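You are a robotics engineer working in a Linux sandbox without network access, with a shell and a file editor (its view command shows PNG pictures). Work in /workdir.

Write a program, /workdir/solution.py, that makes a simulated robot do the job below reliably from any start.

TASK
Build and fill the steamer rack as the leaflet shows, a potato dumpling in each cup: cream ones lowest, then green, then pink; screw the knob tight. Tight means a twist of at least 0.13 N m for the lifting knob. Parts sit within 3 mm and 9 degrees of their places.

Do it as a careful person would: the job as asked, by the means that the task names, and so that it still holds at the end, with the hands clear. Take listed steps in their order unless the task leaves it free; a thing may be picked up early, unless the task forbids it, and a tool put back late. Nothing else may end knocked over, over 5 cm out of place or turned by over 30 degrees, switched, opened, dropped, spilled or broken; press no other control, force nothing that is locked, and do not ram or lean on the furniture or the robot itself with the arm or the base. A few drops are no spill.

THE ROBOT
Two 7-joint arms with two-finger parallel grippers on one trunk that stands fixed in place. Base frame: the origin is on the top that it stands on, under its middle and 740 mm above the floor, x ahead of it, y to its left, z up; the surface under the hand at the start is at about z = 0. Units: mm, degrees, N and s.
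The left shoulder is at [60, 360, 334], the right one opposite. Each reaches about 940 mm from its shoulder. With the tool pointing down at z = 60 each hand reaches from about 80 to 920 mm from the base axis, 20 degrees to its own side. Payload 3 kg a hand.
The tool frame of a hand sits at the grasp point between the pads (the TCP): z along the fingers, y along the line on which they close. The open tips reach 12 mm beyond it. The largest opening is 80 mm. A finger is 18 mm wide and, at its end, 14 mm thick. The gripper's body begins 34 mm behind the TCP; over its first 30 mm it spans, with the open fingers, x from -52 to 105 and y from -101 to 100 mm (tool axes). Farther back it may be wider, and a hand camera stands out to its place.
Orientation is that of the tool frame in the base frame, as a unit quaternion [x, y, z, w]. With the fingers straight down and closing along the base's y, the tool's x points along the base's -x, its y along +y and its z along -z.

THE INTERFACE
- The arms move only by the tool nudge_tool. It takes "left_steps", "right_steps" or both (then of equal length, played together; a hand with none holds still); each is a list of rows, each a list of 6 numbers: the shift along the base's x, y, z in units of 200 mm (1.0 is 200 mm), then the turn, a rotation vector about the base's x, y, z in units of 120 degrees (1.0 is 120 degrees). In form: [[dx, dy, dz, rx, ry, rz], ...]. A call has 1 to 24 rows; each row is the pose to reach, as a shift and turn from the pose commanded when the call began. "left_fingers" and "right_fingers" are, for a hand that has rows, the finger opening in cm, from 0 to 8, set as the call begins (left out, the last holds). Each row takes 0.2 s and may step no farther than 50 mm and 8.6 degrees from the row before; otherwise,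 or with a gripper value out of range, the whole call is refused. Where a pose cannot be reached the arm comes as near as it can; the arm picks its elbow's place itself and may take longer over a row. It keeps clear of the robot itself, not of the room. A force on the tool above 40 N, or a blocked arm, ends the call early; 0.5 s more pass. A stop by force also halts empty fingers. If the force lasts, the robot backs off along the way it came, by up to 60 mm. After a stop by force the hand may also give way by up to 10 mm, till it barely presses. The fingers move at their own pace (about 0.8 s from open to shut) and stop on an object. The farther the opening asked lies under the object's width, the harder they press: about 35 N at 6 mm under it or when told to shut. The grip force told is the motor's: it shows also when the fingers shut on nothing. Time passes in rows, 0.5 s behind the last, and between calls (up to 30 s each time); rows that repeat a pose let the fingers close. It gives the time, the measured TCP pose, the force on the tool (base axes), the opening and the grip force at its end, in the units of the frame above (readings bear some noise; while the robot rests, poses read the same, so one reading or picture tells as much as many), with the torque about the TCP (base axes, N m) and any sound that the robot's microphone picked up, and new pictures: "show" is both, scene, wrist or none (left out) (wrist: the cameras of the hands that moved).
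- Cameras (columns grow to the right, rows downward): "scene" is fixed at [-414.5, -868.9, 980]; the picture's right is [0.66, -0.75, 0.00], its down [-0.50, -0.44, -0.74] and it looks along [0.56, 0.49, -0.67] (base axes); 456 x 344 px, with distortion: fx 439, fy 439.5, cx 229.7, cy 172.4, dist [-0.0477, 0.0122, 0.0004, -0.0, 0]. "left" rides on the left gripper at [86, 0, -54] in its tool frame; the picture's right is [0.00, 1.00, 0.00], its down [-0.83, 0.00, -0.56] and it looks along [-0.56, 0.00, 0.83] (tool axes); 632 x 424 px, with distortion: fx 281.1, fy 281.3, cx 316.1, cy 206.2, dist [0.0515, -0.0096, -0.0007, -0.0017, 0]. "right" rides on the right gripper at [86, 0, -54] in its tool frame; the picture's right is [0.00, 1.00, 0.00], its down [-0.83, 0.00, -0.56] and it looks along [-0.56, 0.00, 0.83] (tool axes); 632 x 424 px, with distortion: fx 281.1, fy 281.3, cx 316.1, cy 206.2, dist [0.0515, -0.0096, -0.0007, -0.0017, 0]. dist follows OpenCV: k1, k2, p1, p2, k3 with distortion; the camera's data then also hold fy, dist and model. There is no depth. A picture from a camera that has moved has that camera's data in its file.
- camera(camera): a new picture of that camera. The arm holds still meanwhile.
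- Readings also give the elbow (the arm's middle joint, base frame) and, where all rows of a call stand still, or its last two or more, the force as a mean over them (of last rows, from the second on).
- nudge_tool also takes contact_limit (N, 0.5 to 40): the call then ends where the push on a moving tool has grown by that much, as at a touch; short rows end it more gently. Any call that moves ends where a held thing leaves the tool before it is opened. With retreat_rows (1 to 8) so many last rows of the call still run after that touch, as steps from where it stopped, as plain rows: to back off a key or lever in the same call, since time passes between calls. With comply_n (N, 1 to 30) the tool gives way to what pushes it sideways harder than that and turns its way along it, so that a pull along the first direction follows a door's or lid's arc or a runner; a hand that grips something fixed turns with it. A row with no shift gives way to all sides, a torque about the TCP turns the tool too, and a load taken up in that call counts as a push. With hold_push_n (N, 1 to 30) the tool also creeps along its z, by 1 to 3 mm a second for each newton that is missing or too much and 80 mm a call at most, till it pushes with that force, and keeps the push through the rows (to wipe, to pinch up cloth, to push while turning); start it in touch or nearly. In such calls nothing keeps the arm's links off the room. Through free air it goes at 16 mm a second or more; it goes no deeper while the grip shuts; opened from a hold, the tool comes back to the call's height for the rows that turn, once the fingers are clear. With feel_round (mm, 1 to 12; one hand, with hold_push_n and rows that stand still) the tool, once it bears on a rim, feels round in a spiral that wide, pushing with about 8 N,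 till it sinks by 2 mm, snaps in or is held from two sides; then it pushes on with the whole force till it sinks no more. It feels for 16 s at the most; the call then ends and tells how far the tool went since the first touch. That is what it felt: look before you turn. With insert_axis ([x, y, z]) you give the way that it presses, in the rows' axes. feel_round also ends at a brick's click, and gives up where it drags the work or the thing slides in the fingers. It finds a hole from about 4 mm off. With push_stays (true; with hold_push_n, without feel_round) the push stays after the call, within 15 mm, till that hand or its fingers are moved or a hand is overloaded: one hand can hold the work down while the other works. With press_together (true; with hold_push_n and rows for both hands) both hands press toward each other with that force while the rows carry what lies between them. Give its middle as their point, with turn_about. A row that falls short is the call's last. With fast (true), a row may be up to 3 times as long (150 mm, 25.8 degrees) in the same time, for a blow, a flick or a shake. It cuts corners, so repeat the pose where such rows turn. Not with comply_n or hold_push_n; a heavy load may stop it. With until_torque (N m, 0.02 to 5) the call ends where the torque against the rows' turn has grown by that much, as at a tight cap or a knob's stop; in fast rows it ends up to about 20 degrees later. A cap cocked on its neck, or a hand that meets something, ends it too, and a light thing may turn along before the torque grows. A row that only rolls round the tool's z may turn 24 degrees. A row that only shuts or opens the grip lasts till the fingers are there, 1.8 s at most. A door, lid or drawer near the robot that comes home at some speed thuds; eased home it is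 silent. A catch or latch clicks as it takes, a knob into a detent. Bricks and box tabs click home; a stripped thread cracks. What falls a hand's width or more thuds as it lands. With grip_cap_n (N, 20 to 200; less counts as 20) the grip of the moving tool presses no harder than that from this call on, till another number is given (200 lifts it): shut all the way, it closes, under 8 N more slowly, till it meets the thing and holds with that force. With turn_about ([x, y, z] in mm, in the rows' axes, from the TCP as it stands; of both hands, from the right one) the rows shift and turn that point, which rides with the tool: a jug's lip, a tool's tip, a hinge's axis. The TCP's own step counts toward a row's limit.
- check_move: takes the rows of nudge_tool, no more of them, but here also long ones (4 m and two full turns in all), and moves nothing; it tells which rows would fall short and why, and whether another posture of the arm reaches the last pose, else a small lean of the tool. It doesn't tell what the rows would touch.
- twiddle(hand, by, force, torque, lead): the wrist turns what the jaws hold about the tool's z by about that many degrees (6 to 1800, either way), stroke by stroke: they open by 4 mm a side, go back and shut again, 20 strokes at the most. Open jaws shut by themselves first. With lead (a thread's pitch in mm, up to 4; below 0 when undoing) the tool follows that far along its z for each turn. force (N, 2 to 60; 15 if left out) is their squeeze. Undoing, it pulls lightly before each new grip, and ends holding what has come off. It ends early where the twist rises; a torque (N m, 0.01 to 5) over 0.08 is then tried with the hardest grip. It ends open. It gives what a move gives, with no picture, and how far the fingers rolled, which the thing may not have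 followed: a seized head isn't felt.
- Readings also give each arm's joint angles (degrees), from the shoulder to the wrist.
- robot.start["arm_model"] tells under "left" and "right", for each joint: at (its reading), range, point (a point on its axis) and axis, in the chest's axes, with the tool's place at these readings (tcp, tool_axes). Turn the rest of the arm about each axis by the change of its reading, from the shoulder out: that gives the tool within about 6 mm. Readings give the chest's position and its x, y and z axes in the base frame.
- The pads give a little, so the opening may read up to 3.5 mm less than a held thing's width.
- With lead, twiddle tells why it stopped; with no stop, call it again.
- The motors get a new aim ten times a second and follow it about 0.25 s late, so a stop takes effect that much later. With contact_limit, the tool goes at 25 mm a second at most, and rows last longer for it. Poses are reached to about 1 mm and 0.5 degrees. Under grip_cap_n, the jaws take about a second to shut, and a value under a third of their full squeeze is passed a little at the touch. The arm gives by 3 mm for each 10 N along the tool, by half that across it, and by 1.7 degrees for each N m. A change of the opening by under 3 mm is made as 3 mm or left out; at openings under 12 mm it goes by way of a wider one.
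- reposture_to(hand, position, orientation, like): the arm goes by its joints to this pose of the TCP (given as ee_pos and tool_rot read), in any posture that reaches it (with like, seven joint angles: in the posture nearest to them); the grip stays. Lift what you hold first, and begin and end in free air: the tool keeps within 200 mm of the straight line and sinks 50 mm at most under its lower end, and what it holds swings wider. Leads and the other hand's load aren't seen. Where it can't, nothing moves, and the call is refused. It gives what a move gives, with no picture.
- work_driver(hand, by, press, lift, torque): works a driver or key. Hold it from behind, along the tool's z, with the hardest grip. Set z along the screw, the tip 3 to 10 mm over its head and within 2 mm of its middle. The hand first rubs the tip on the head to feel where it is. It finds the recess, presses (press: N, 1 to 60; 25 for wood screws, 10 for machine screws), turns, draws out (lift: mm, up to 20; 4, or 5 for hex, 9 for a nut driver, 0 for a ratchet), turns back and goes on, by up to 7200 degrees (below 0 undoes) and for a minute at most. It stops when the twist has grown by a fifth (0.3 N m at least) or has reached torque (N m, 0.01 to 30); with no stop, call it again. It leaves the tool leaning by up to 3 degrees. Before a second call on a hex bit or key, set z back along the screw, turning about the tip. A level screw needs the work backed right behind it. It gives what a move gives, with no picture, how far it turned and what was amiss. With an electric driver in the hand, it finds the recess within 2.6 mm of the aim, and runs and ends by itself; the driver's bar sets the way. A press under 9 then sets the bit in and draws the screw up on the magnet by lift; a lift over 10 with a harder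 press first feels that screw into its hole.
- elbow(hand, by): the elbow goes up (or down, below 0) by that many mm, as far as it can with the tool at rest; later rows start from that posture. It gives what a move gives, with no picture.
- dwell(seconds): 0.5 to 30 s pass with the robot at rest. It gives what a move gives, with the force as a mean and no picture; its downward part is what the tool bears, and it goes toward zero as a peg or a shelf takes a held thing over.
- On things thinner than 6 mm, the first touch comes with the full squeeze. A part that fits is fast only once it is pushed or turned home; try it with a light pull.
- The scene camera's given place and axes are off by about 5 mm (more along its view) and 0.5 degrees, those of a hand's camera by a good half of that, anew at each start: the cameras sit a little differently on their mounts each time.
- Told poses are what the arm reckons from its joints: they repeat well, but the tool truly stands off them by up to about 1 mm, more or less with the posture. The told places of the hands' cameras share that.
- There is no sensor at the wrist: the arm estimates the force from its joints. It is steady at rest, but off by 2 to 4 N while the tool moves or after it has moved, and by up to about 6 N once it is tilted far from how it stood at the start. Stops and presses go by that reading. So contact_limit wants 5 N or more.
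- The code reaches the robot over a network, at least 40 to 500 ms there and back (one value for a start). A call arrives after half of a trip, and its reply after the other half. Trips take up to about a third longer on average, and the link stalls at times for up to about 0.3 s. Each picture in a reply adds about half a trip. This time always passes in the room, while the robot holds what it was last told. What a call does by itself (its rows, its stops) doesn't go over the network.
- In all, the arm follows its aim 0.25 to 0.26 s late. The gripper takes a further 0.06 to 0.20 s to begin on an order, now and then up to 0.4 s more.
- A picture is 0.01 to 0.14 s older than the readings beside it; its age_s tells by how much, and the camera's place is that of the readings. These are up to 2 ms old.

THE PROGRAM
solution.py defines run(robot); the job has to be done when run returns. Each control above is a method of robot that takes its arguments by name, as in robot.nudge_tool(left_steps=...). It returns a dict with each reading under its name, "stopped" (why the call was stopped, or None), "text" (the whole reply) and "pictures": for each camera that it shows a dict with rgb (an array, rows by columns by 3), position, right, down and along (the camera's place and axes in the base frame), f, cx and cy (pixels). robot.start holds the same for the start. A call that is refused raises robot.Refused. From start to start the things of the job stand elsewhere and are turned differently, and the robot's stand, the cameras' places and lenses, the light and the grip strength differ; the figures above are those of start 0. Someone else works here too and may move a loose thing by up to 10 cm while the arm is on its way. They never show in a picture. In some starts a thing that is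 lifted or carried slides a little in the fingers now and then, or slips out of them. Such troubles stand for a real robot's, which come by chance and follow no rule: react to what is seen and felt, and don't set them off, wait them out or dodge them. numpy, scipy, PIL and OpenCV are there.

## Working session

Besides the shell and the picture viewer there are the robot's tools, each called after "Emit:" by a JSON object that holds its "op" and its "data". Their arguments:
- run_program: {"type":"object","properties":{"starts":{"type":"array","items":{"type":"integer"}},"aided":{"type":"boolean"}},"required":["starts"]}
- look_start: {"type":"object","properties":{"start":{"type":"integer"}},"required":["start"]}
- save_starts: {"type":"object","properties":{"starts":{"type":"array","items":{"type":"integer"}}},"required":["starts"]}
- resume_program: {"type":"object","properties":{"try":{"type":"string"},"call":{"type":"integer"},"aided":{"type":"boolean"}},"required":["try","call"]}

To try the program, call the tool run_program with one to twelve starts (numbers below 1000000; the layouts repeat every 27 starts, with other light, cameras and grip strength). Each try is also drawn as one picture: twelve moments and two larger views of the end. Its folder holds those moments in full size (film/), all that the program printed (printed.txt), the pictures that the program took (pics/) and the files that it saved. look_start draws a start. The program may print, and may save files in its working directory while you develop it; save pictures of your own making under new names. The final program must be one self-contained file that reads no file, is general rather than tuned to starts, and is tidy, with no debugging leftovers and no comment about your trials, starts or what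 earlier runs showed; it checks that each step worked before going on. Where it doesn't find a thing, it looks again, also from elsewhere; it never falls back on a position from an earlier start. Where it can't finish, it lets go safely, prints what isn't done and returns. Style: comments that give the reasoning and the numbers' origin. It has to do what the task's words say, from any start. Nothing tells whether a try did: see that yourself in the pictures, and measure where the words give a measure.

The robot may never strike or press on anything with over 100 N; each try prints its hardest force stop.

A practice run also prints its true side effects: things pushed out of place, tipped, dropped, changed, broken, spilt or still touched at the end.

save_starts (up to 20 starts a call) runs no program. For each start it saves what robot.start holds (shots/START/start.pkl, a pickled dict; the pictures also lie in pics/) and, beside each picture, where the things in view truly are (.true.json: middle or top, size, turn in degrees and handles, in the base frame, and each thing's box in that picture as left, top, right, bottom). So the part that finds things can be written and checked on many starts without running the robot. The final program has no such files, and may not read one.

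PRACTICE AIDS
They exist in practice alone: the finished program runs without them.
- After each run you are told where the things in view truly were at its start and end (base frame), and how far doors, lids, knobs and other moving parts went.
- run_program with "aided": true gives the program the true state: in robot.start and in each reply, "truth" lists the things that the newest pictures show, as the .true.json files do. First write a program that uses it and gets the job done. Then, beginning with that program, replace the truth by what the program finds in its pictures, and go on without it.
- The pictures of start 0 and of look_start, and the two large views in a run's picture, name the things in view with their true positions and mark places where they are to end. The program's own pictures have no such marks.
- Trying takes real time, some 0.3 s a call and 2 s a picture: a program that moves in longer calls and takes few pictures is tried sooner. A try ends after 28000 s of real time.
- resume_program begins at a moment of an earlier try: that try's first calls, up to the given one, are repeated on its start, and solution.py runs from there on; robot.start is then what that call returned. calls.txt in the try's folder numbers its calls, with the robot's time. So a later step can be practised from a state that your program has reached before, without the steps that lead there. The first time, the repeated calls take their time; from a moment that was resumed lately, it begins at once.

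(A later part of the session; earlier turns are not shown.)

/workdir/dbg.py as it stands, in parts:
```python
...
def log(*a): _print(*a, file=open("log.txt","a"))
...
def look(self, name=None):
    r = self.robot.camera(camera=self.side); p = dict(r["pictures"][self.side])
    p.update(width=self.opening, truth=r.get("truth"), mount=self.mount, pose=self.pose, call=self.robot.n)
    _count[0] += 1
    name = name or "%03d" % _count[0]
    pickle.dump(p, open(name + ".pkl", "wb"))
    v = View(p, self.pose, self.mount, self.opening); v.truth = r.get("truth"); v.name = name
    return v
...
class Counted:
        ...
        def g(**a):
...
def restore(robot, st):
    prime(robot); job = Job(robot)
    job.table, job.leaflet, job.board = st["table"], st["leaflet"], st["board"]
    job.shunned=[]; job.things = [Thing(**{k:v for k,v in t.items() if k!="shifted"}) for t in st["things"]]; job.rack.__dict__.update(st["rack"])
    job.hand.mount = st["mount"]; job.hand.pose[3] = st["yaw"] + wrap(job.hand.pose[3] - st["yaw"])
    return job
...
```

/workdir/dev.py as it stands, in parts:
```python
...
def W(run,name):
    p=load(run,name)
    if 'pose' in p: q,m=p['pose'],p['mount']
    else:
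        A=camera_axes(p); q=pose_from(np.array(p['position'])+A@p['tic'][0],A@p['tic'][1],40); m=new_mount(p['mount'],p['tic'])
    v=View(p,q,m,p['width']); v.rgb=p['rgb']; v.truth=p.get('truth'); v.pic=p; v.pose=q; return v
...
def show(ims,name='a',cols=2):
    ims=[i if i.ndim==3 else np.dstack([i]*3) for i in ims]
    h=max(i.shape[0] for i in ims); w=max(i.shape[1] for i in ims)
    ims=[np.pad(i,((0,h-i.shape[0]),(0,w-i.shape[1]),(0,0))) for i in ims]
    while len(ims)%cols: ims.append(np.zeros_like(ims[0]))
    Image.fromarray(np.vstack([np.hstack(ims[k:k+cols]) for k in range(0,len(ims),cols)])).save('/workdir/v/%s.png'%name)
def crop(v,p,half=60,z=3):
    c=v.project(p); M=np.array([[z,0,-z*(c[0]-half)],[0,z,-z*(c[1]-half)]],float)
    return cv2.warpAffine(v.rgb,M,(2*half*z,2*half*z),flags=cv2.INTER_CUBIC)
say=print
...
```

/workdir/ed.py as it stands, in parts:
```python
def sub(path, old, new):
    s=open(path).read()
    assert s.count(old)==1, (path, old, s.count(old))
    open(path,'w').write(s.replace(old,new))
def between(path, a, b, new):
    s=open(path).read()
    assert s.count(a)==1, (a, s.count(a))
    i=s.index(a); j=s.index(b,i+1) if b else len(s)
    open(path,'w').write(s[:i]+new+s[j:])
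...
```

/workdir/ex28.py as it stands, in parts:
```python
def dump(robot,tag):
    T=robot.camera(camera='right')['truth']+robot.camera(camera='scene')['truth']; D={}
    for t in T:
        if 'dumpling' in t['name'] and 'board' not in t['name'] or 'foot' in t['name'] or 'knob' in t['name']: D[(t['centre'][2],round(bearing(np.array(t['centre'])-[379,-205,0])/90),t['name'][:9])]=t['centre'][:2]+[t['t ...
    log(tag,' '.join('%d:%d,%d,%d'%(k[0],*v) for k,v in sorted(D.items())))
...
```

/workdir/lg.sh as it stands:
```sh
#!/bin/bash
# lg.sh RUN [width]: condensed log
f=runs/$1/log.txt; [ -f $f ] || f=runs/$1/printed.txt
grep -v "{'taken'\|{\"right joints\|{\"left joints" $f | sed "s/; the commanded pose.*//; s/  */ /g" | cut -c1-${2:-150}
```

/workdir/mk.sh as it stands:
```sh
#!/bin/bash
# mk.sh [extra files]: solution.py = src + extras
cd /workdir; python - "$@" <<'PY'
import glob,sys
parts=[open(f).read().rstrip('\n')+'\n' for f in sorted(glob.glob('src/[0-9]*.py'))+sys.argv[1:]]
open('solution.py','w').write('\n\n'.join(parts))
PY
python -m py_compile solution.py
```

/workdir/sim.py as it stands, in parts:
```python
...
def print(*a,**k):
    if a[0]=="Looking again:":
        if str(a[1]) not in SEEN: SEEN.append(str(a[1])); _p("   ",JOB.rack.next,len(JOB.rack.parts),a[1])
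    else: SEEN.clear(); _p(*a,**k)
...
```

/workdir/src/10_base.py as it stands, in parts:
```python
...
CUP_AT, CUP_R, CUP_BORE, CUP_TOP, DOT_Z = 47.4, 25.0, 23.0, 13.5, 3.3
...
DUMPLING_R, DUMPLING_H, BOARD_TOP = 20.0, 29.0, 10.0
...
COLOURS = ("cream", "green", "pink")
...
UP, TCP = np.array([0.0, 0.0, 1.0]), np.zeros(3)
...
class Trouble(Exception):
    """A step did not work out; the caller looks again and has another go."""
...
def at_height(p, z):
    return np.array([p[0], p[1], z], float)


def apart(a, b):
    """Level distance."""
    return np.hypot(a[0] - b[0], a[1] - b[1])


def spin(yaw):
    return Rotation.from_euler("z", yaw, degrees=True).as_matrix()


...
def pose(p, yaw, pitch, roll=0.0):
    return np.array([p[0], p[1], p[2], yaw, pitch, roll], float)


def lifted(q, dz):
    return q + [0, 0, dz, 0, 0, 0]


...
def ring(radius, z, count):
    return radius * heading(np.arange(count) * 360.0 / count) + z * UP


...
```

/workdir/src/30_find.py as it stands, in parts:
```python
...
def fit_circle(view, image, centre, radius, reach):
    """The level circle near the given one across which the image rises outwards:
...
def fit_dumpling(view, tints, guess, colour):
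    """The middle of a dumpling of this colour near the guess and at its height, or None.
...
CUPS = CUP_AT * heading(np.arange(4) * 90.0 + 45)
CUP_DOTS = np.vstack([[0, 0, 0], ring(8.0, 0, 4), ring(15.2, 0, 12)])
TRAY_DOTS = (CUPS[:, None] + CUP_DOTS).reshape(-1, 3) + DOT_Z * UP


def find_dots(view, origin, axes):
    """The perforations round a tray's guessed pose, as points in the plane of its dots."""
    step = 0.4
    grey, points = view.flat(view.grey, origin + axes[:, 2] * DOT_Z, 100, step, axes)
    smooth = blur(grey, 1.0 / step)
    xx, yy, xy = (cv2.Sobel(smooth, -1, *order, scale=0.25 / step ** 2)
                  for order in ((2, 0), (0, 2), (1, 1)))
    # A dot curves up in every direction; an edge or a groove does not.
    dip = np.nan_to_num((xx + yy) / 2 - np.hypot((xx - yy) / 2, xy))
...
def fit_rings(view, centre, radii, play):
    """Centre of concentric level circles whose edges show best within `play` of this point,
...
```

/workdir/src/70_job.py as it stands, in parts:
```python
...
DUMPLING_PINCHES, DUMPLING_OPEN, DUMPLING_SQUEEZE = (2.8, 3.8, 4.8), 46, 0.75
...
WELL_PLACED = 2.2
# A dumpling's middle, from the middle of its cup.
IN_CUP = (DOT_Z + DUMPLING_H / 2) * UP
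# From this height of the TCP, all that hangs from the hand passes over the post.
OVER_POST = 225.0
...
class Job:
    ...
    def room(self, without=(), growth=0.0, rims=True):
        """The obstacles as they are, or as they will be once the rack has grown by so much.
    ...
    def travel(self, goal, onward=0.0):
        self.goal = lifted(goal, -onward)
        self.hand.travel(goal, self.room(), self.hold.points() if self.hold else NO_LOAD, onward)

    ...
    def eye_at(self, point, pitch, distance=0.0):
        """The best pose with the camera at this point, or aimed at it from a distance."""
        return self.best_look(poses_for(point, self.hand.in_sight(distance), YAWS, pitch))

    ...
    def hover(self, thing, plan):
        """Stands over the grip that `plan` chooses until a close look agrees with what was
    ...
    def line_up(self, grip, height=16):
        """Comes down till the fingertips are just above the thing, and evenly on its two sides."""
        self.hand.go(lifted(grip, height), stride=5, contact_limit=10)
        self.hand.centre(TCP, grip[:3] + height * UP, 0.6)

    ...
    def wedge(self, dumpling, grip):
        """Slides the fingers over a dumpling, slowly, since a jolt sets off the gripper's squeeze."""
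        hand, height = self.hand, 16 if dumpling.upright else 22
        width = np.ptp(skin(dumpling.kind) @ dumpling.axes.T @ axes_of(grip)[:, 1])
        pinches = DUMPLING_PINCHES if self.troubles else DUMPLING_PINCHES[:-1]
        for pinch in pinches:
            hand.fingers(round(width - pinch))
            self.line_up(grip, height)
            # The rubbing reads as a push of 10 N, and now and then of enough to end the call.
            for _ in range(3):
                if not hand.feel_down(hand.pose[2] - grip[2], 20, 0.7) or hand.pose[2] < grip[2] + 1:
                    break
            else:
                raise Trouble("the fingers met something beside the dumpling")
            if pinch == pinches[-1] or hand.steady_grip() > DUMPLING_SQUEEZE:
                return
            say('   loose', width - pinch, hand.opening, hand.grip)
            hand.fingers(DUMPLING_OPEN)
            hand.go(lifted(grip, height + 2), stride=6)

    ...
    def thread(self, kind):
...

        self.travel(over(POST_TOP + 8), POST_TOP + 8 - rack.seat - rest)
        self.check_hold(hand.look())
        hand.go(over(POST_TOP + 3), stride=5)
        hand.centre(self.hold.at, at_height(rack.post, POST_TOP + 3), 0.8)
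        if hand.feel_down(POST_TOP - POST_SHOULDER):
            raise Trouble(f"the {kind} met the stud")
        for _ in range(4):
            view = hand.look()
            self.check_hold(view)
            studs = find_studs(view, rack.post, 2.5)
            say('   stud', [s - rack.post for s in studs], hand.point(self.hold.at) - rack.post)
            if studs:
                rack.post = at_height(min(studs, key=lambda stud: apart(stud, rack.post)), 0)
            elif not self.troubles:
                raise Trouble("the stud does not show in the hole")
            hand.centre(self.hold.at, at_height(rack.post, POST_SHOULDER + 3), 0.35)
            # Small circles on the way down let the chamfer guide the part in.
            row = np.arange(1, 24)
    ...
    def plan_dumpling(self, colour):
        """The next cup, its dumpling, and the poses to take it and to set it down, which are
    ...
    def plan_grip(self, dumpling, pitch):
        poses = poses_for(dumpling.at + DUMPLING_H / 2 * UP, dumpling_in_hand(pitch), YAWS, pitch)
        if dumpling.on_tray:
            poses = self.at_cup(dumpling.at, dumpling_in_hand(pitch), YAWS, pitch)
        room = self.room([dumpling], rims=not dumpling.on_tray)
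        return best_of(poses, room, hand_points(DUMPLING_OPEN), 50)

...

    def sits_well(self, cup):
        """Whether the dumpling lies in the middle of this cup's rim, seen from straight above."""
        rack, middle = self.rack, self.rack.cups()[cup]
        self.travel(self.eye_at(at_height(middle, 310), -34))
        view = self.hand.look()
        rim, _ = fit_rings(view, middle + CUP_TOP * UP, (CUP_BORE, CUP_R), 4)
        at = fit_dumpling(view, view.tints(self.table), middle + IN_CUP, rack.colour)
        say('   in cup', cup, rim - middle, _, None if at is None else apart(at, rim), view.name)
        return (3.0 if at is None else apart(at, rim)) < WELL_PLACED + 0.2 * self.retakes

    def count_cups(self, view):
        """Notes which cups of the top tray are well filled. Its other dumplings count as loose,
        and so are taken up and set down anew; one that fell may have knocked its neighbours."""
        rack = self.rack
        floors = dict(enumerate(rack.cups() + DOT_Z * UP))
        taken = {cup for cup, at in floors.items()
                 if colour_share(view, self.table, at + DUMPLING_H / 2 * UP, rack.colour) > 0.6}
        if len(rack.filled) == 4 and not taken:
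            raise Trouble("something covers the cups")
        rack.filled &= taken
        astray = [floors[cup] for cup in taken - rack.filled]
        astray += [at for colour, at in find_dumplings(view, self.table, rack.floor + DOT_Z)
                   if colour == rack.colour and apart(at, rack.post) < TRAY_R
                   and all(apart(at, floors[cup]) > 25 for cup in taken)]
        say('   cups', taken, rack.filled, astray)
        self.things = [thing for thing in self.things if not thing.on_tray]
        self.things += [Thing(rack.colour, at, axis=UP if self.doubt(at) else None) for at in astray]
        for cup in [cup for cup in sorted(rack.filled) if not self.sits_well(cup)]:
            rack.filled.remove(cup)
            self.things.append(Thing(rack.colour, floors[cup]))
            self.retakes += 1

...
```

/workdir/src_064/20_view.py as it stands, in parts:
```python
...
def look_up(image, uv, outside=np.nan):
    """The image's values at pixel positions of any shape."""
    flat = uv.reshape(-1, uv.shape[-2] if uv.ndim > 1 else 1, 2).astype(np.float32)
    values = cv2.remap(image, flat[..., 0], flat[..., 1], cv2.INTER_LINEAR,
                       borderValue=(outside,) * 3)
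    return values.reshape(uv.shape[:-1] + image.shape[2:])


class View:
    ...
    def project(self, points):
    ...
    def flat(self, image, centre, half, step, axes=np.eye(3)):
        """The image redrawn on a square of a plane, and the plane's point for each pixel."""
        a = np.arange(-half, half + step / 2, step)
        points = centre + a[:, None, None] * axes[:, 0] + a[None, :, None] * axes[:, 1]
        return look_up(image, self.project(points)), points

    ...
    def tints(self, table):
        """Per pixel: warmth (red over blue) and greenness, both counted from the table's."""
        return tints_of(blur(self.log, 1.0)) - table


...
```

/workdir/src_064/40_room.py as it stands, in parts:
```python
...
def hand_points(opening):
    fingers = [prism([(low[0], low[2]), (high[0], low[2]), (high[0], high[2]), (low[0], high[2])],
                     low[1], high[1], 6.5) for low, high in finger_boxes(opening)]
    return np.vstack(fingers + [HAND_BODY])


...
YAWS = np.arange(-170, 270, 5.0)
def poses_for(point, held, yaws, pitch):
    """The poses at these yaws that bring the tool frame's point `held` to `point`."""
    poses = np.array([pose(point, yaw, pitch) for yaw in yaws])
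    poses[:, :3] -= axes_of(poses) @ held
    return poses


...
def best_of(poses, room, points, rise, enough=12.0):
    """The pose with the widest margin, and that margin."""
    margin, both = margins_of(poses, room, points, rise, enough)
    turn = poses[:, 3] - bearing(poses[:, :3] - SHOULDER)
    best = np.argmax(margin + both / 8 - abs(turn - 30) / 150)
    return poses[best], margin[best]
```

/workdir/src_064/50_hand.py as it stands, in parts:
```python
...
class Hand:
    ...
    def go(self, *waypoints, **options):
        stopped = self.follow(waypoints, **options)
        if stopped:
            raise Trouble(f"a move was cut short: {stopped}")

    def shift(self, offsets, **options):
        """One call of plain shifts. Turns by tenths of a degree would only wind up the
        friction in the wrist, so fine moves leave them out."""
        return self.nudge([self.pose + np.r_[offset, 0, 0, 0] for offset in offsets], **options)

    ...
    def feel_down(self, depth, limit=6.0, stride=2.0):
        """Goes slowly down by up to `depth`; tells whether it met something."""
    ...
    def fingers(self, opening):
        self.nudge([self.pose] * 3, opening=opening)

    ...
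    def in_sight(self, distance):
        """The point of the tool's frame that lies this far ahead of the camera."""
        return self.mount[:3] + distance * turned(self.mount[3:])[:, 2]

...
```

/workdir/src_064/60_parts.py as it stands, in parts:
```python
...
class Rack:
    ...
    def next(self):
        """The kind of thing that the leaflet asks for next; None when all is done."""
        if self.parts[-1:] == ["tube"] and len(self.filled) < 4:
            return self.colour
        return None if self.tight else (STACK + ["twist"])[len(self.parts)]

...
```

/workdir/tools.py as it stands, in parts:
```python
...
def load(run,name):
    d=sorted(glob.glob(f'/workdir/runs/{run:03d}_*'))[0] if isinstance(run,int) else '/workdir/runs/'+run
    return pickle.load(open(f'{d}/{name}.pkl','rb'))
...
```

```bash
cd /workdir; awk '$1>=339 && $1<=366 {print $1,$2,$3,$4,$5,$20,$21,$22,$23,$24}' runs/066_start172/arm.txt | sed 's/\([0-9]\)00\b/\1/g'; ./lg.sh 066_start172 170 | awk '/^# 10 /,/^# 12 /' | grep -v "in hand\|dots" | cut -c1-130; grep -h "in cup" runs/06[36]_*/log.txt | awk '{n++; if ($0 ~ /None/) k++} END {print n,k}'; grep  "in cup.*None" runs/06[36]_*/log.txt | cut -c1-100
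cat > t94.py <<'EOF'
from dev import *
run='066_start172'
show([crop(W(run,n),np.array(p),50,4) for n,p in (('072',[432,-216,42.]),('071',[373,-245,42.]),('073',[432,-216,42.]),('074',[430,-216,70.]))],cols=4)
EOF
python3 t94.py
```

```text
339.0 581.6 433.0 -216.7 70.1 37.0 0.0 -0.9 -0.4 2.0
340.0 583.0 432.5 -215.8 69.0 37.0 0.0 -0.4 -1.2 1.7
341.0 588.6 433.2 -215.5 54.4 37.1 1.0 -0.2 -2.0 4.1
342.0 589.9 433.1 -215.5 54.3 37.1 1.4 -0.3 -2.1 3.7
343.0 591.2 433.1 -215.5 54.3 37.1 0.5 -0.4 -1.9 3.8
344.0 592.5 433.1 -215.5 54.3 37.1 0.7 -0.4 -1.8 3.9
345.0 593.8 433.1 -215.5 54.3 37.1 0.7 -0.4 -1.8 3.9
346.0 595.2 433.1 -215.5 54.3 37.1 1.0 -0.4 -1.7 3.8
347.0 596.8 433.0 -215.5 53.1 46.1 0.0 -0.8 -1.7 2.4
348.0 598.8 431.8 -216.4 71.9 46.1 0.0 -1.6 -2.0 -1.5
349.0 6.4 431.8 -216.4 71.8 36.2 0.0 -1.5 -2.0 -1.4
350.0 601.8 432.7 -215.6 69.6 36.2 0.0 -1.4 -1.9 1.2
351.0 607.4 432.9 -215.6 53.1 36.3 1.9 -1.1 -0.8 3.4
352.0 609.5 432.5 -215.5 87.7 36.3 0.6 -0.7 -1.8 -0.8
355.0 613.1 433.1 -216.4 225.1 36.3 1.3 -1.2 -1.5 0.3
357.0 616.5 432.1 -215.9 84.3 36.3 1.3 -1.3 -2.2 1.3
359.0 618.8 436.7 -214.7 63.6 36.3 1.7 -3.4 -0.8 2.1
360.0 620.2 435.2 -215.0 61.5 36.3 1.0 -2.5 -0.7 2.1
361.0 621.6 436.6 -215.0 60.1 36.3 1.1 -2.9 -1.1 1.8
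362.0 623.1 436.7 -215.0 60.2 36.3 1.1 -2.9 -1.2 1.7
363.0 624.5 435.0 -215.2 60.9 36.3 1.5 -1.8 -1.1 0.9
364.0 625.9 436.4 -214.9 59.9 36.3 1.1 -2.5 -1.4 1.2
365.0 627.9 436.3 -215.2 54.1 36.3 1.0 -1.8 -1.1 2.0
366.0 629.5 436.3 -215.2 54.1 46.2 0.0 -1.7 -1.2 2.2
# 10 cream call 383 pic 82 t 647.7 cpu 47
 margins [7.89]
 plan 1 [ 343.41 -184.83 27.3 ] [ 343.71 -185.35 53.38 120. -25. 0. ] [ 343.71 -185.35 53.38 120. -25. 0. ]
 seen cream [ 344.28 -186.88 27.3 ] [ 0.88 -2.05 0. ] 0.0
 loose 36.78 37.3 0.0
 grip [ 344.58 -187.41 53.38 120. -25. 0. ] [-0.18 0.31 -0.08] 36.3 0.3
 placed [ 0.03 0.04 17.8 ]
 cups {0, 1, 2, 3} {0, 1, 2, 3} []
 in cup 0 [ -0.78 -0.38 -11.51] 1.92 0.36 089
 in cup 1 [ -0.62 -0.84 -15.44] 2.24 0.35 090
 in cup 2 [ -0.29 -0.47 -11.48] 2.14 0.21 091
 in cup 3 [ -0.15 -0.34 -14.11] 2.31 1.63 092
# 11 tray call 428 pic 92 t 718.5 cpu 50
 post [ 0. -0.3 0. ] 2.64
 seen tray [261.11 -18.93 0.01] [-0.16 0.96 0.01] -5.19
 seen tray [261.24 -19.14 -0.04] [ 0.13 -0.21 -0.04] -5.19
 grip [261.52 -16.15 22. 84.81 -45. 0. ] [ 0.08 -0.45 -1.1 ] 24.2 42.8
 lowest [ 390.1 -199.79 97.29 28.81 -44.84 0.11] 6
 stud [array([ 0.09, -0.01, 189. ])] [ 0.53 0.26 177.1 ]
 wiggled [ 0.08 0.36 168.27] [-1.1 -1.9 0.5]
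 lowered [ 0.28 0.16 76.77] [-1. -2.7 1.2]
 seated [0.12 0.01 0.19] -0.24 0.09
# 12 tube call 471 pic 102 t 785.2 cpu 54
420 2
runs/066_start163/log.txt:   in cup 3 [  0.5    0.4  -14.23] 2.35 None 062
runs/066_start172/log.txt:   in cup 3 [  0.34  -0.41 -15.47] 2.28 None 072
```

View /workdir/v/a.png

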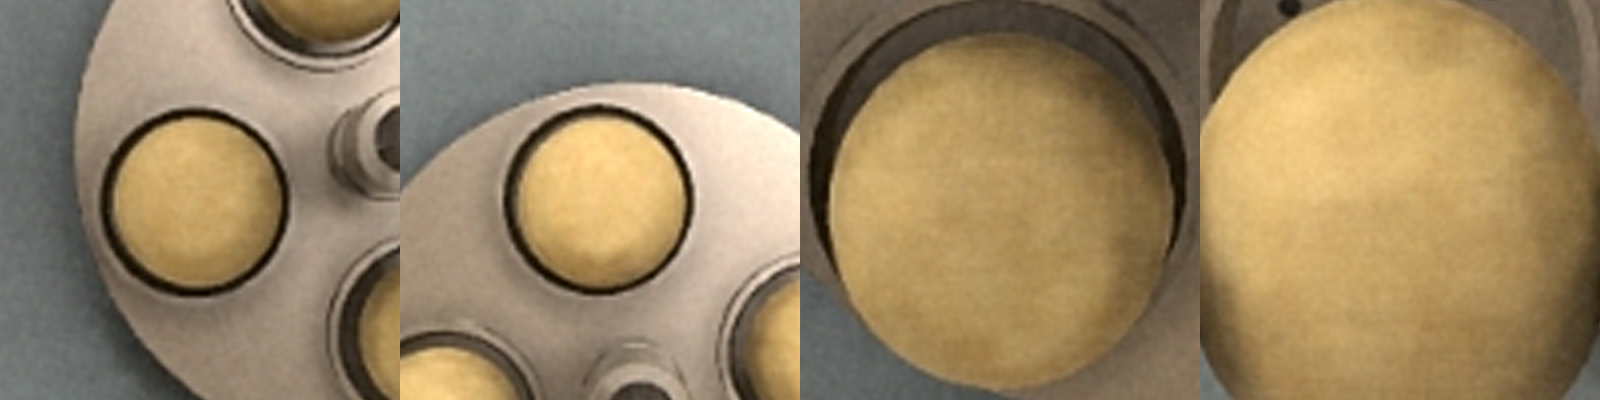

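```bash
cd /workdir; cat > t95.py <<'EOF'
from dev import *
import re
IN=(DOT_Z+DUMPLING_H/2)*UP
def cases(prefixes):
    for r in sorted(sum([glob.glob('runs/'+p+'*') for p in prefixes],[])):
        if not os.path.exists(r+'/log.txt'): continue
        sts=sorted(glob.glob(r+'/state*.pkl'))
        if not sts: continue
        table=pickle.load(open(sts[-1],'rb'))['table']
        for l in open(r+'/log.txt'):
            if 'in cup' not in l: continue
            n=l.split()[-1]; v=W(r[5:],n); T=v.truth or []
            trs=[t for t in T if 'tray' in t['name'] and 25<t['centre'][2]<130 and t['tilt']<3]
            if not trs: continue
            t=max(trs,key=lambda t:t['centre'][2]); floor=24+46*round((t['centre'][2]-33)/46)
            cups=at_height(t['centre'],floor)+CUPS@spin(t['yaw']).T; c=min(cups,key=lambda c:apart(c,v.eye))
            ds=[d for d in T if 'dumpling' in d['name'] and apart(d['centre'],c)<10 and abs(d['centre'][2]-floor-18)<4]
            if ds and apart(c,v.eye)<10: yield r[5:],n,v,table,COLOURS[round((floor-24)/46)],at_height(v.eye,floor),(np.array(ds[0]['centre'])-c)[:2]
if __name__=='__main__':
    out=[]
    for run,n,v,table,col,mid,true in cases(['063','066']):
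        rim,_=fit_rings(v,mid+CUP_TOP*UP,(CUP_BORE,CUP_R),4)
        at=fit_dumpling(v,v.tints(table),mid+IN,col)
        c,r,sh=fit_circle(v,v.light,mid+CUP_TOP*UP,CUP_BORE,2.5)
        c2,r2,sh2=fit_circle(v,-v.light,mid+IN,19.5,3.5)
        out.append(dict(run=run,n=n,col=col,true=true,rim=rim[:2]-mid[:2],at=np.full(2,np.nan) if at is None else at[:2]-mid[:2],c=c[:2]-mid[:2],r=r,sh=sh,c2=c2[:2]-mid[:2],r2=r2,sh2=sh2))
    pickle.dump(out,open('v/cups.pkl','wb'))
    for col in COLOURS:
        o=[x for x in out if x['col']==col]; g=lambda k:np.array([x[k] for x in o]); T=g('true')
        print(col,len(o),'true rms',T.std(),'r',np.percentile(g('r'),[0,5,50,95,100]),'sh',np.percentile(g('sh'),[0,5,50]),'r2',np.percentile(g('r2'),[0,5,50,95,100]),'sh2',np.percentile(g('sh2'),[0,5,50]))
        for name,M in (('old',g('at')-g('rim')),('at-c',g('at')-g('c')),('c2-c',g('c2')-g('c')),('abs',g('at'))):
            ok=np.isfinite(M[:,0]); e=(M-T)[ok]; print('   ',name,'rms %.2f max %.2f slope %.2f'%(e.std(),np.hypot(*e.T).max(),(M[ok]*T[ok]).sum()/(T[ok]**2).sum()),'own rms %.2f'%M[ok].std())
EOF
time python3 t95.py
```

```text
cream 156 true rms 0.7844341034853837 r [22.74 22.78 22.94 23.02 23.14] sh [0.85 0.95 0.99] r2 [19.85 20.1  20.29 20.53 20.75] sh2 [0.72 0.89 1.  ]
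    old rms 0.86 max 3.83 slope 0.25 own rms 0.65
    at-c rms 0.82 max 3.58 slope 0.35 own rms 0.69
    c2-c rms 0.58 max 1.92 slope 0.34 own rms 0.37
    abs rms 1.19 max 3.89 slope 0.37 own rms 1.12
green 240 true rms 0.7294334024996235 r [21.38 22.6  22.96 24.58 24.93] sh [0.22 0.36 0.83] r2 [17.55 18.98 20.32 22.09 22.75] sh2 [0.33 0.42 0.62]
    old rms 0.81 max 2.11 slope 0.87 own rms 1.03
    at-c rms 0.83 max 2.20 slope 0.98 own rms 1.10
    c2-c rms 1.93 max 6.60 slope -0.11 own rms 1.78
    abs rms 1.04 max 4.08 slope 0.95 own rms 1.26
pink 24 true rms 0.7346538165190095 r [22.55 22.56 22.7  22.81 22.83] sh [1. 1. 1.] r2 [20.08 20.12 20.24 20.31 20.34] sh2 [1. 1. 1.]
    old rms 0.77 max 1.90 slope 0.02 own rms 0.28
    at-c rms 0.66 max 1.46 slope 0.18 own rms 0.30
    c2-c rms 0.54 max 1.47 slope 0.34 own rms 0.33
    abs rms 0.95 max 2.49 slope 0.02 own rms 0.62
real	0m55.353s
user	0m54.975s
sys	0m0.212s
```

```bash
cd /workdir; cat > t95.py <<'EOF'
from dev import *
import re
IN=(DOT_Z+DUMPLING_H/2)*UP
def cases(prefixes):
    for r in sorted(sum([glob.glob('runs/'+p+'*') for p in prefixes],[])):
        if not os.path.exists(r+'/log.txt'): continue
        sts=sorted(glob.glob(r+'/state*.pkl'))
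        if not sts: continue
        table=pickle.load(open(sts[-1],'rb'))['table']; st=None
        for l in open(r+'/log.txt'):
            if l.startswith('# '): st=pickle.load(open(r+'/state%02d.pkl'%int(l.split()[1]),'rb'))
            if 'in cup' not in l or st is None: continue
            k=st['rack']['parts'].count('tray')-1; floor=24+46*k
            n=l.split()[-1]; v=W(r[5:],n); t=d=None
            for m in range(int(n),int(n)-8,-1):
                if not os.path.exists(r+'/%03d.pkl'%m): continue
                T=pickle.load(open(r+'/%03d.pkl'%m,'rb'))['truth'] or []
                t=t or next((t for t in T if 'tray' in t['name'] and abs(t['centre'][2]-floor-9)<3),None)
                d=d or next((d for d in T if 'dumpling' in d['name'] and apart(d['centre'],v.eye)<12 and abs(d['centre'][2]-floor-18)<4),None)
            true=np.full(2,np.nan)
            if t and d:
                cups=at_height(t['centre'],floor)+CUPS@spin(t['yaw']).T; c=min(cups,key=lambda c:apart(c,v.eye)); true=(np.array(d['centre'])-c)[:2]
            yield r[5:],n,v,table,COLOURS[k],at_height(v.eye,floor),true
if __name__=='__main__':
    out=[]
    for run,n,v,table,col,mid,true in cases(['06']):
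        rim,_=fit_rings(v,mid+CUP_TOP*UP,(CUP_BORE,CUP_R),4)
        at=fit_dumpling(v,v.tints(table),mid+IN,col)
        c,r,sh=fit_circle(v,v.light,mid+CUP_TOP*UP,CUP_BORE,3)
        c2,r2,sh2=fit_circle(v,-v.light,at_height(c,0)+mid[2]*UP+IN,20,4)
        out.append(dict(run=run,n=n,col=col,true=true,rim=rim[:2]-mid[:2],at=np.full(2,np.nan) if at is None else at[:2]-mid[:2],c=c[:2]-mid[:2],r=r,sh=sh,c2=c2[:2]-mid[:2],r2=r2,sh2=sh2))
    pickle.dump(out,open('v/cups.pkl','wb'))
    for col in COLOURS:
        o=[x for x in out if x['col']==col]; g=lambda k:np.array([x[k] for x in o]); T=g('true')
        print(col,len(o),'true rms %.2f'%np.nanstd(T),'r',np.percentile(g('r'),[0,5,50,95,100]),'sh',np.percentile(g('sh'),[0,5,50]),'r2',np.percentile(g('r2'),[0,5,50,95,100]),'sh2',np.percentile(g('sh2'),[0,5,50]))
        for name,M in (('old',g('at')-g('rim')),('at-c',g('at')-g('c')),('c2-c',g('c2')-g('c'))):
            ok=np.isfinite((M-T)[:,0]); e=(M-T)[ok]; print('   ',name,ok.sum(),'rms %.2f max %.2f slope %.2f'%(e.std(),np.hypot(*e.T).max(),(M[ok]*T[ok]).sum()/(T[ok]**2).sum()),'own rms %.2f'%M[ok].std())
    for x in out:
        ms=[x['true'],x['at']-x['rim'],x['at']-x['c'],x['c2']-x['c']]
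        if np.nanmax([np.hypot(*m) for m in ms])>2.3: print(x['run'],x['n'],x['col'],*[m.round(1) for m in ms],'%.1f %.2f %.1f %.2f'%(x['r'],x['sh'],x['r2'],x['sh2']))
EOF
time python3 t95.py | head -60
```

```text
cream 156 true rms 0.78 r [22.74 22.78 22.95 23.02 23.13] sh [0.86 0.97 1.  ] r2 [19.83 20.11 20.28 20.54 20.77] sh2 [0.72 0.89 1.  ]
    old 155 rms 0.86 max 3.83 slope 0.25 own rms 0.65
    at-c 155 rms 0.82 max 3.62 slope 0.35 own rms 0.69
    c2-c 156 rms 0.58 max 1.89 slope 0.33 own rms 0.37
green 111 true rms 0.73 r [22.55 22.63 22.87 22.97 22.99] sh [0.9  0.99 1.  ] r2 [20.11 20.17 20.33 20.56 20.67] sh2 [0.74 0.97 1.  ]
    old 111 rms 0.81 max 2.11 slope 0.87 own rms 1.03
    at-c 111 rms 0.83 max 2.21 slope 0.98 own rms 1.10
    c2-c 111 rms 0.57 max 2.62 slope 0.24 own rms 0.24
pink 153 true rms 0.77 r [22.56 22.59 22.8  22.9  22.92] sh [0.96 1.   1.  ] r2 [19.87 20.05 20.14 20.33 20.56] sh2 [0.88 1.   1.  ]
    old 30 rms 0.82 max 2.13 slope -0.01 own rms 0.25
    at-c 30 rms 0.70 max 1.67 slope 0.16 own rms 0.28
    c2-c 30 rms 0.56 max 1.47 slope 0.33 own rms 0.33
063_start152 124 green [-1.1 -1.6] [-0.6 -2. ] [-0.7 -2.2] [-0.2 -0.4] 22.9 1.00 20.5 0.99
063_start155 060 cream [0.9 0.2] [2.5 0.8] [2.7 0.9] [0.2 0.1] 22.9 1.00 20.6 0.99
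063_start155 145 green [0.1 1.8] [-0.5  2.1] [-0.4  2.3] [-0.1  0.6] 22.9 1.00 20.4 0.96
063_start156 060 cream [2.1 0.7] [2.3 0.4] [2.6 0.6] [0.3 0.1] 23.0 0.99 20.8 0.97
063_start156 111 cream [ 1.1 -0.3] [2.4 0.5] [2.4 0.7] [0.2 0.1] 23.0 0.99 20.6 1.00
063_start156 121 cream [1.1 0.7] [2.3 1.1] [2.5 1.1] [0.3 0.3] 23.0 1.00 20.7 1.00
066_start162 116 green [ 0.4 -1.1] [ 1.5 -1.6] [ 1.8 -1.9] [ 0.4 -0.4] 23.0 1.00 20.7 0.97
066_start162 129 green [-0.8 -1.6] [-0.2 -2.2] [-0.4 -2.4] [-0.3 -0.5] 22.9 1.00 20.5 0.94
066_start163 059 cream [ 1.3 -1.2] [ 0.4 -2.5] [ 0.5 -2.6] [ 0.1 -0.3] 23.0 1.00 20.6 1.00
066_start163 075 cream [ 1.  -0.5] [ 1.5 -1.9] [ 1.7 -2. ] [ 0.2 -0.2] 23.0 1.00 20.6 1.00
066_start163 115 green [ 1.1 -0.4] [ 1.8 -1.2] [ 2.1 -1.3] [ 0.4 -0.3] 22.9 1.00 20.5 1.00
066_start163 116 green [ 1.4 -0.9] [ 1.3 -1.7] [ 1.4 -1.9] [ 0.3 -0.4] 23.0 1.00 20.5 1.00
066_start164 102 green [0.9 0.2] [ 2.2 -0.1] [ 2.5 -0.2] [ 0.6 -0. ] 23.0 1.00 20.6 0.99
066_start164 103 green [-0.2  1.9] [-1.2  1.7] [-1.4  2. ] [-0.2  0.7] 23.0 1.00 20.7 0.90
066_start166 092 cream [ 0.6 -1.1] [ 1.  -2.1] [ 0.9 -2.1] [ 0. -0.] 22.9 0.99 20.4 0.99
066_start166 142 green [ 0.7 -0.8] [ 1.  -1.8] [ 1.3 -1.9] [ 0.3 -0.4] 22.9 1.00 20.4 0.99
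066_start169 102 green [1. 3.] [0.8 2.1] [0.9 2.4] [0.2 0.5] 23.0 0.90 20.7 0.74
066_start169 131 green [1. 1.] [2.  0.2] [2.3 0.3] [0.5 0.1] 22.9 1.00 20.5 1.00
066_start169 257 pink [nan nan] [-2.5  1.3] [-2.4  1.3] [-0.2  0.4] 22.9 1.00 20.1 0.94
066_start172 079 cream [-3.4  0.2] [ 0.4 -0.1] [0.2 0. ] [-2.6  0.6] 23.1 0.86 19.8 0.72
066_start172 080 cream [ 1.8 -1.4] [ 0.9 -2.5] [ 1.1 -2.6] [ 0.4 -0.3] 23.1 0.96 20.8 0.94
066_start172 081 cream [-1.6  1.8] [-1.1  1.6] [-1.4  1.6] [-1.1  1.3] 23.0 0.99 20.0 0.88
066_start172 089 cream [-3.4  0.2] [ 0.3 -0. ] [0.1 0. ] [-2.6  0.5] 23.0 0.88 19.9 0.75
066_start172 091 cream [-1.6  1.8] [ 0.1 -0.1] [-0.1  0. ] [-1.1  1.2] 23.0 1.00 20.0 0.90
real	1m3.018s
user	1m1.951s
sys	0m0.661s
```

```bash
cd /workdir; cat > ex31.py <<'EOF'
def cups_now(hand,tag):
    v=hand.look(); log(tag,v.name,hand.pose[:3],hand.opening,hand.force,[(*map(int,t['centre']),int(t['tilt'])) for t in v.truth if ('dumpling' in t['name'] and t['centre'][2]>35) or ('tray' in t['name'] and t['centre'][2]>25)])
def close_views(job,heights=(110,135,170)):
    rack=job.rack
    for cup in range(4):
        for h in heights:
            try: job.travel(job.eye_at(at_height(rack.cups()[cup],rack.floor+h),-34))
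            except Trouble as e: log('no',cup,h,e); continue
            v=job.hand.look(); log('close',cup,h,v.name,rack.floor,job.hand.pose)
def run(robot):
    robot=Counted(robot); robot.n=333
    job=restore(robot,pickle.load(open('/workdir/runs/066_start172/state09.pkl','rb'))); job.ready=True
    hand=job.hand
    cup,d,grip,place=job.plan_dumpling('cream')
    grip=job.hover(d,lambda: job.plan_grip(d,grip[4]))
    for w in (37,36):
        hand.fingers(w); job.line_up(grip,16); cups_now(hand,'lined')
        hand.feel_down(hand.pose[2]-grip[2]-5,20,0.7); cups_now(hand,'half')
        hand.feel_down(hand.pose[2]-grip[2],20,0.7); cups_now(hand,'down')
        hand.fingers(46); cups_now(hand,'open')
        hand.go(lifted(grip,18),stride=6); cups_now(hand,'up')
    close_views(job)
EOF
./mk.sh dbg.py ex31.py
```

```text
(no output)
```

Emit:
{"op": "resume_program", "data": {"try": "066_start172", "call": 333, "aided": true}}

```text
start 172: the program ran to its end; ended at 669 s after 71 calls; force stops 0; side effects: none; picture: runs/067_start172/film.png
truly, at the start (base frame, mm): steamer foot middle [396.0, -215.0, 94.0], turned -102.0 degrees; plain dumpling middle [270.0, -609.0, 25.0], turned -72.0 degrees; plain dumpling middle [406.0, -564.0, 25.0], turned -72.0 degrees; plain dumpling middle [338.0, -587.0, 25.0], turned -72.0 degrees; plain dumpling middle [227.0, -480.0, 25.0], turned -72.0 degrees; steamer tray middle [261.0, -19.0, 9.0], turned -95.0 degrees; spacer tube middle [181.0, -221.0, 14.0], turned -92.0 degrees; spinach dumpling middle [385.0, -499.0, 25.0], turned -72.0 degrees; spinach dumpling middle [342.0, -370.0, 25.0], turned -72.0 degrees; spinach dumpling middle [248.0, -545.0, 25.0], turned -72.0 degrees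; spinach dumpling middle [317.0, -522.0, 25.0], turned -72.0 degrees; steamer tray middle [474.0, -21.0, 9.0], turned -106.0 degrees; spacer tube middle [238.0, -151.0, 14.0], turned -76.0 degrees; beet dumpling middle [295.0, -458.0, 25.0], turned -72.0 degrees; beet dumpling middle [364.0, -435.0, 25.0], turned -72.0 degrees; beet dumpling middle [205.0, -416.0, 25.0], turned -72.0 degrees
truly, at the end (base frame, mm): steamer foot middle [388.0, -201.0, 94.0], turned -64.0 degrees; plain dumpling middle [428.0, -220.0, 42.0], turned -120.0 degrees; plain dumpling middle [401.0, -156.0, 42.0], turned -37.0 degrees; plain dumpling middle [345.0, -187.0, 42.0], turned 48.0 degrees; plain dumpling middle [371.0, -245.0, 42.0], turned -106.0 degrees; steamer tray middle [261.0, -19.0, 9.0], turned -95.0 degrees; spacer tube middle [388.0, -201.0, 56.0], turned -128.0 degrees; spinach dumpling middle [385.0, -499.0, 25.0], turned -72.0 degrees; spinach dumpling middle [342.0, -370.0, 25.0], turned -72.0 degrees; spinach dumpling middle [248.0, -545.0, 25.0], turned -72.0 degrees; spinach dumpling middle [317.0, -522.0, 25.0], turned -72.0 degrees; steamer tray middle [388.0, -201.0, 33.0], turned -154.0 degrees; spacer tube middle [238.0, -151.0, 14.0], turned -76.0 degrees; beet dumpling middle [295.0, -458.0, 25.0], turned -72.0 degrees; beet dumpling middle [364.0, -435.0, 25.0], turned -72.0 degrees; beet dumpling middle [205.0, -416.0, 25.0], turned -72.0 degrees
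```

```bash
cd /workdir; ./lg.sh 067_start172 200 | head -40
```

```text
 margins [7.87]
 seen cream [ 433. -216.09 27.3 ] [ 0.01 -0.25 0. ] 0.0
lined 002 [ 432. -216.3 69.6] 37.0 [-1.8 -1.3 3.1] [(432, -216, 42, 0), (402, -156, 42, 0), (343, -186, 42, 0), (373, -245, 42, 0), (388, -201, 33, 0)]
half 003 [ 432.7 -216.2 58.4] 37.1 [-2.1 -1.6 4.5] [(433, -216, 40, 3), (403, -157, 42, 3), (344, -187, 44, 3), (373, -245, 42, 3), (388, -201, 34, 3)]
down 004 [ 432.9 -216.4 54.1] 37.1 [-1.9 -1.6 5.3] [(433, -217, 39, 4), (403, -157, 43, 4), (345, -187, 46, 4), (373, -245, 42, 4), (388, -201, 34, 4)]
open 005 [ 432.8 -216.4 53.1] 46.1 [-1.9 -1.4 3.9] [(430, -216, 42, 0), (401, -156, 42, 0), (344, -186, 42, 0), (372, -245, 42, 0), (388, -201, 33, 0)]
up 006 [ 431.8 -216.2 71.5] 46.1 [-1.9 -1.1 -1.3] [(430, -216, 42, 0), (401, -156, 42, 0), (344, -186, 42, 0), (372, -245, 42, 0), (388, -201, 33, 0)]
lined 007 [ 432.3 -216.4 69.2] 36.2 [-1.4 -1.5 -0.1] [(430, -216, 42, 0), (401, -156, 42, 0), (344, -186, 42, 0), (372, -245, 42, 0), (388, -201, 33, 0)]
half 008 [ 433. -216.8 59.1] 36.3 [-1.4 -1.7 3. ] [(431, -218, 40, 2), (402, -156, 42, 2), (344, -187, 44, 2), (372, -245, 42, 2), (388, -201, 33, 2)]
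down 009 [ 432.9 -216.1 54.4] 36.6 [-1.5 -1.1 4.7] [(430, -218, 39, 4), (402, -157, 43, 4), (346, -187, 46, 4), (373, -245, 42, 4), (388, -201, 34, 4)]
open 010 [ 432.5 -216.7 52.6] 45.4 [-1.5 -1.9 2.9] [(428, -220, 42, 0), (401, -156, 42, 0), (345, -187, 42, 0), (371, -245, 42, 0), (388, -201, 33, 0)]
up 011 [ 431.8 -215.8 72.1] 45.4 [-1.6 -0.8 1.2] [(428, -220, 42, 0), (401, -156, 42, 0), (345, -187, 42, 0), (371, -245, 42, 0), (388, -201, 33, 0)]
close 0 110 012 24.0 [ 419.2 -114.3 46. 70.14 -34.17 -0.31]
close 0 135 013 24.0 [ 423. -117. 70.7 65.07 -33.9 0.26]
close 0 170 014 24.0 [ 423.2 -116.8 106. 64.78 -33.97 -0.36]
close 1 110 015 24.0 [ 304.5 -165.6 45.2 154.84 -33.8 -0.16]
close 1 135 016 24.0 [ 315.6 -150.8 70.9 130.09 -34.06 0.18]
close 1 170 017 24.0 [ 360.4 -144.4 106.3 69.87 -33.97 -0.1 ]
close 2 110 018 24.0 [ 371.3 -288.9 46.7 -89.92 -33.62 0.28]
close 2 135 019 24.0 [ 383.7 -287.4 70.2 -75.04 -34.11 -0.26]
close 2 170 020 24.0 [ 414.4 -256.9 105.9 -15.02 -34.28 0.06]
close 3 110 021 24.0 [ 473.3 -231.6 45.9 -19.96 -33.79 0.08]
close 3 135 022 24.0 [ 474.8 -205. 70.9 15.16 -33.9 0.05]
close 3 170 023 24.0 [ 458.8 -181.8 105.7 54.66 -34.08 -0.07]
```

```bash
cd /workdir; cat > t96.py <<'EOF'
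from dev import *
run='067_start172'
ims=[]
for h in range(3):
  for c in range(4):
    v=W(run,'%03d'%(12+3*c+h)); im,_=v.flat(v.rgb.astype(np.float32),at_height(v.eye,24+15),32,0.22); ims.append(np.nan_to_num(im).astype(np.uint8))
show(ims,cols=4)
EOF
python3 t96.py
```

```text
(no output)
```

View /workdir/v/a.png

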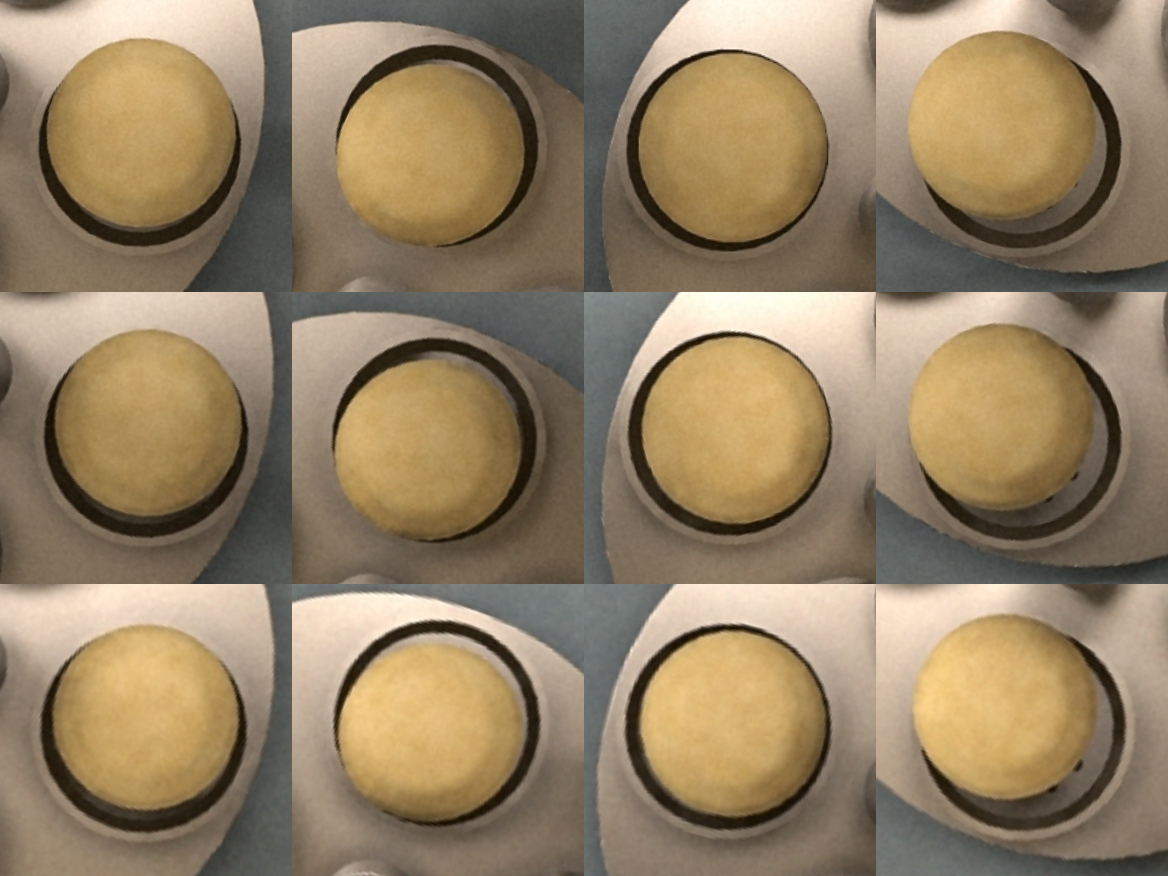

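```bash
cd /workdir; cat > e6.py <<'EOF'
from ed import *
sub(J,'''# A dumpling's middle, from the middle of its cup.
IN_CUP = (DOT_Z + DUMPLING_H / 2) * UP
''','')
sub(F,'''TRAY_DOTS = (CUPS[:, None] + CUP_DOTS).reshape(-1, 3) + DOT_Z * UP
''','''TRAY_DOTS = (CUPS[:, None] + CUP_DOTS).reshape(-1, 3) + DOT_Z * UP


def fit_in_cup(view, table, cup, colour):
    """The middle of the dumpling in this cup, or None."""
    middle = cup + (DOT_Z + DUMPLING_H / 2) * UP
    core = np.median(look_up(view.grey, view.project(middle + ring(7, 0, 12))))
    # The cup's wall mirrors the dumpling's colour, but is less than half as bright.
    lit = np.clip((view.grey - core + 0.9) / 0.4, 0, 1)
    return fit_dumpling(view, view.tints(table) * lit[..., None], middle, colour)
''')
between(J,'    def sits_well(self, cup):','    def count_cups','''    def sits_well(self, cup):
        """Whether the dumpling lies in the middle of this cup's rim, seen from close above.
        A fit that fails is tried again from higher up."""
        hand, rack, middle = self.hand, self.rack, self.rack.cups()[cup]
        for height in (170, 200, 260):
            looks = poses_for(middle + height * UP, hand.in_sight(0), YAWS, -34)
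            look, margin = best_of(looks, self.room(), hand_points(hand.opening), 50)
            if margin > 3:
                self.travel(look)
                view = hand.look()
                rim, _, share = fit_circle(view, view.light, middle + CUP_TOP * UP, CUP_BORE, 3.0)
                at = fit_in_cup(view, self.table, middle, rack.colour)
                say('   in cup', cup, height, rim - middle, share, None if at is None else apart(at, rim), view.name)
                if at is not None and share > 0.4:
                    return apart(at, rim) < WELL_PLACED + 0.2 * self.retakes
        return self.retakes > 2

''')
sub(J,'''        view = hand.look()
        at = fit_dumpling(view, view.tints(self.table), middle + IN_CUP, colour)
''','''        at = fit_in_cup(hand.look(), self.table, middle, colour)
''')
sub(J,'''        pinches = DUMPLING_PINCHES if self.troubles else DUMPLING_PINCHES[:-1]
''','''        # The push rocks a tray by 4 degrees. The fingers follow the sinking cup and ease off
        # slowly, as a tray that snaps back shifts all its dumplings.
        give = 4.0 if dumpling.on_tray and dumpling.upright else 0.0
        pinches = DUMPLING_PINCHES if self.troubles else DUMPLING_PINCHES[:-1]
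''')
sub(J,'''                if not hand.feel_down(hand.pose[2] - grip[2], 20, 0.7) or hand.pose[2] < grip[2] + 1:
                    break
            else:
                raise Trouble("the fingers met something beside the dumpling")
''','''                met = hand.feel_down(hand.pose[2] - grip[2] + give, 20, 0.7)
                if not met or hand.pose[2] < grip[2] + 1:
                    break
            else:
                raise Trouble("the fingers met something beside the dumpling")
            if give:
                hand.shift(np.outer(np.linspace(0.1, 1, 10), (grip[2] + 0.5 - hand.pose[2]) * UP))
''')
EOF
python3 e6.py; grep -n "def between" -A8 ed.py; grep -n "def sits_well" -B2 -A22 src/70_job.py | tail -10; cat > t97.py <<'EOF'
from dev import *
def meas(v,table,mid,col):
    rim,r,sh=fit_circle(v,v.light,mid+CUP_TOP*UP,CUP_BORE,3.0); at=fit_in_cup(v,table,mid,col)
    return (np.full(2,np.nan) if at is None else (at-rim)[:2]),r,sh
if __name__=='__main__':
  run='067_start172'; table=pickle.load(open('runs/066_start172/state09.pkl','rb'))['table']
  for c in range(4):
    print(c,[ '%s %.1f %.2f'%meas(v:=W(run,'%03d'%(12+3*c+h)),table,at_height(v.eye,24),'cream') for h in range(3)])
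  from t95 import cases
  E={}
  for run,n,v,table,col,mid,true in cases(['063','066']):
    m,r,sh=meas(v,table,mid,col); E.setdefault(col,[]).append(np.r_[m,true])
    if not np.hypot(*m)<2.0 or np.hypot(*true)>2.3: print(run,n,col,m,true)
  for col,e in E.items():
    e=np.array(e); ok=np.isfinite(e).all(1); M,T=e[ok,:2],e[ok,2:]; print(col,np.isnan(e[:,0]).sum(),'rms %.2f max %.2f slope %.2f own %.2f'%((M-T).std(),np.hypot(*(M-T).T).max(),(M*T).sum()/(T**2).sum(),M.std()))
EOF
python3 t97.py | head -50
```

```text
5:def between(path, a, b, new):
6-    s=open(path).read()
7-    assert s.count(a)==1, (a, s.count(a))
8-    i=s.index(a); j=s.index(b,i+1) if b else len(s)
9-    open(path,'w').write(s[:i]+new+s[j:])
10-B,V,F,R,H,P,J=['/workdir/src/'+n+'.py' for n in ('10_base','20_view','30_find','40_room','50_hand','60_parts','70_job')]
820-                if at is not None and share > 0.4:
821-                    return apart(at, rim) < WELL_PLACED + 0.2 * self.retakes
822-        return self.retakes > 2
823-
824-    def count_cups(self, view):
825-        """Notes which cups of the top tray are well filled. Its other dumplings count as loose,
826-        and so are taken up and set down anew; one that fell may have knocked its neighbours."""
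827-        rack = self.rack
828-        floors = dict(enumerate(rack.cups() + DOT_Z * UP))
829-        taken = {cup for cup, at in floors.items()
0 ['[-2.32  0.29] 22.7 0.83', '[-2.38  0.37] 22.8 0.90', '[-2.43  0.4 ] 22.9 1.00']
1 ['[ 1.54 -1.31] 22.6 0.78', '[ 1.7  -1.38] 22.8 0.85', '[ 0.47 -0.64] 22.9 0.89']
2 ['[-0.61  1.09] 22.6 1.00', '[-0.63  1.03] 22.7 1.00', '[-0.63  0.91] 22.8 1.00']
3 ['[-4.48 -3.66] 22.6 0.64', '[-4.42 -3.68] 22.8 0.67', '[-4.44 -3.73] 22.9 0.67']
066_start169 102 green [1.12 2.29] [1.03 2.96]
066_start172 079 cream [-2.62  0.74] [-3.43  0.18]
066_start172 080 cream [ 0.23 -0.38] [ 1.82 -1.43]
066_start172 081 cream [-1.16  0.79] [-1.57  1.82]
066_start172 089 cream [-2.76  0.54] [-3.43  0.18]
066_start172 091 cream [-1.2  0.9] [-1.57  1.82]
cream 0 rms 0.60 max 1.93 slope 0.30 own 0.38
green 0 rms 0.53 max 1.54 slope 0.43 own 0.48
pink 0 rms 0.58 max 1.59 slope 0.29 own 0.31
```

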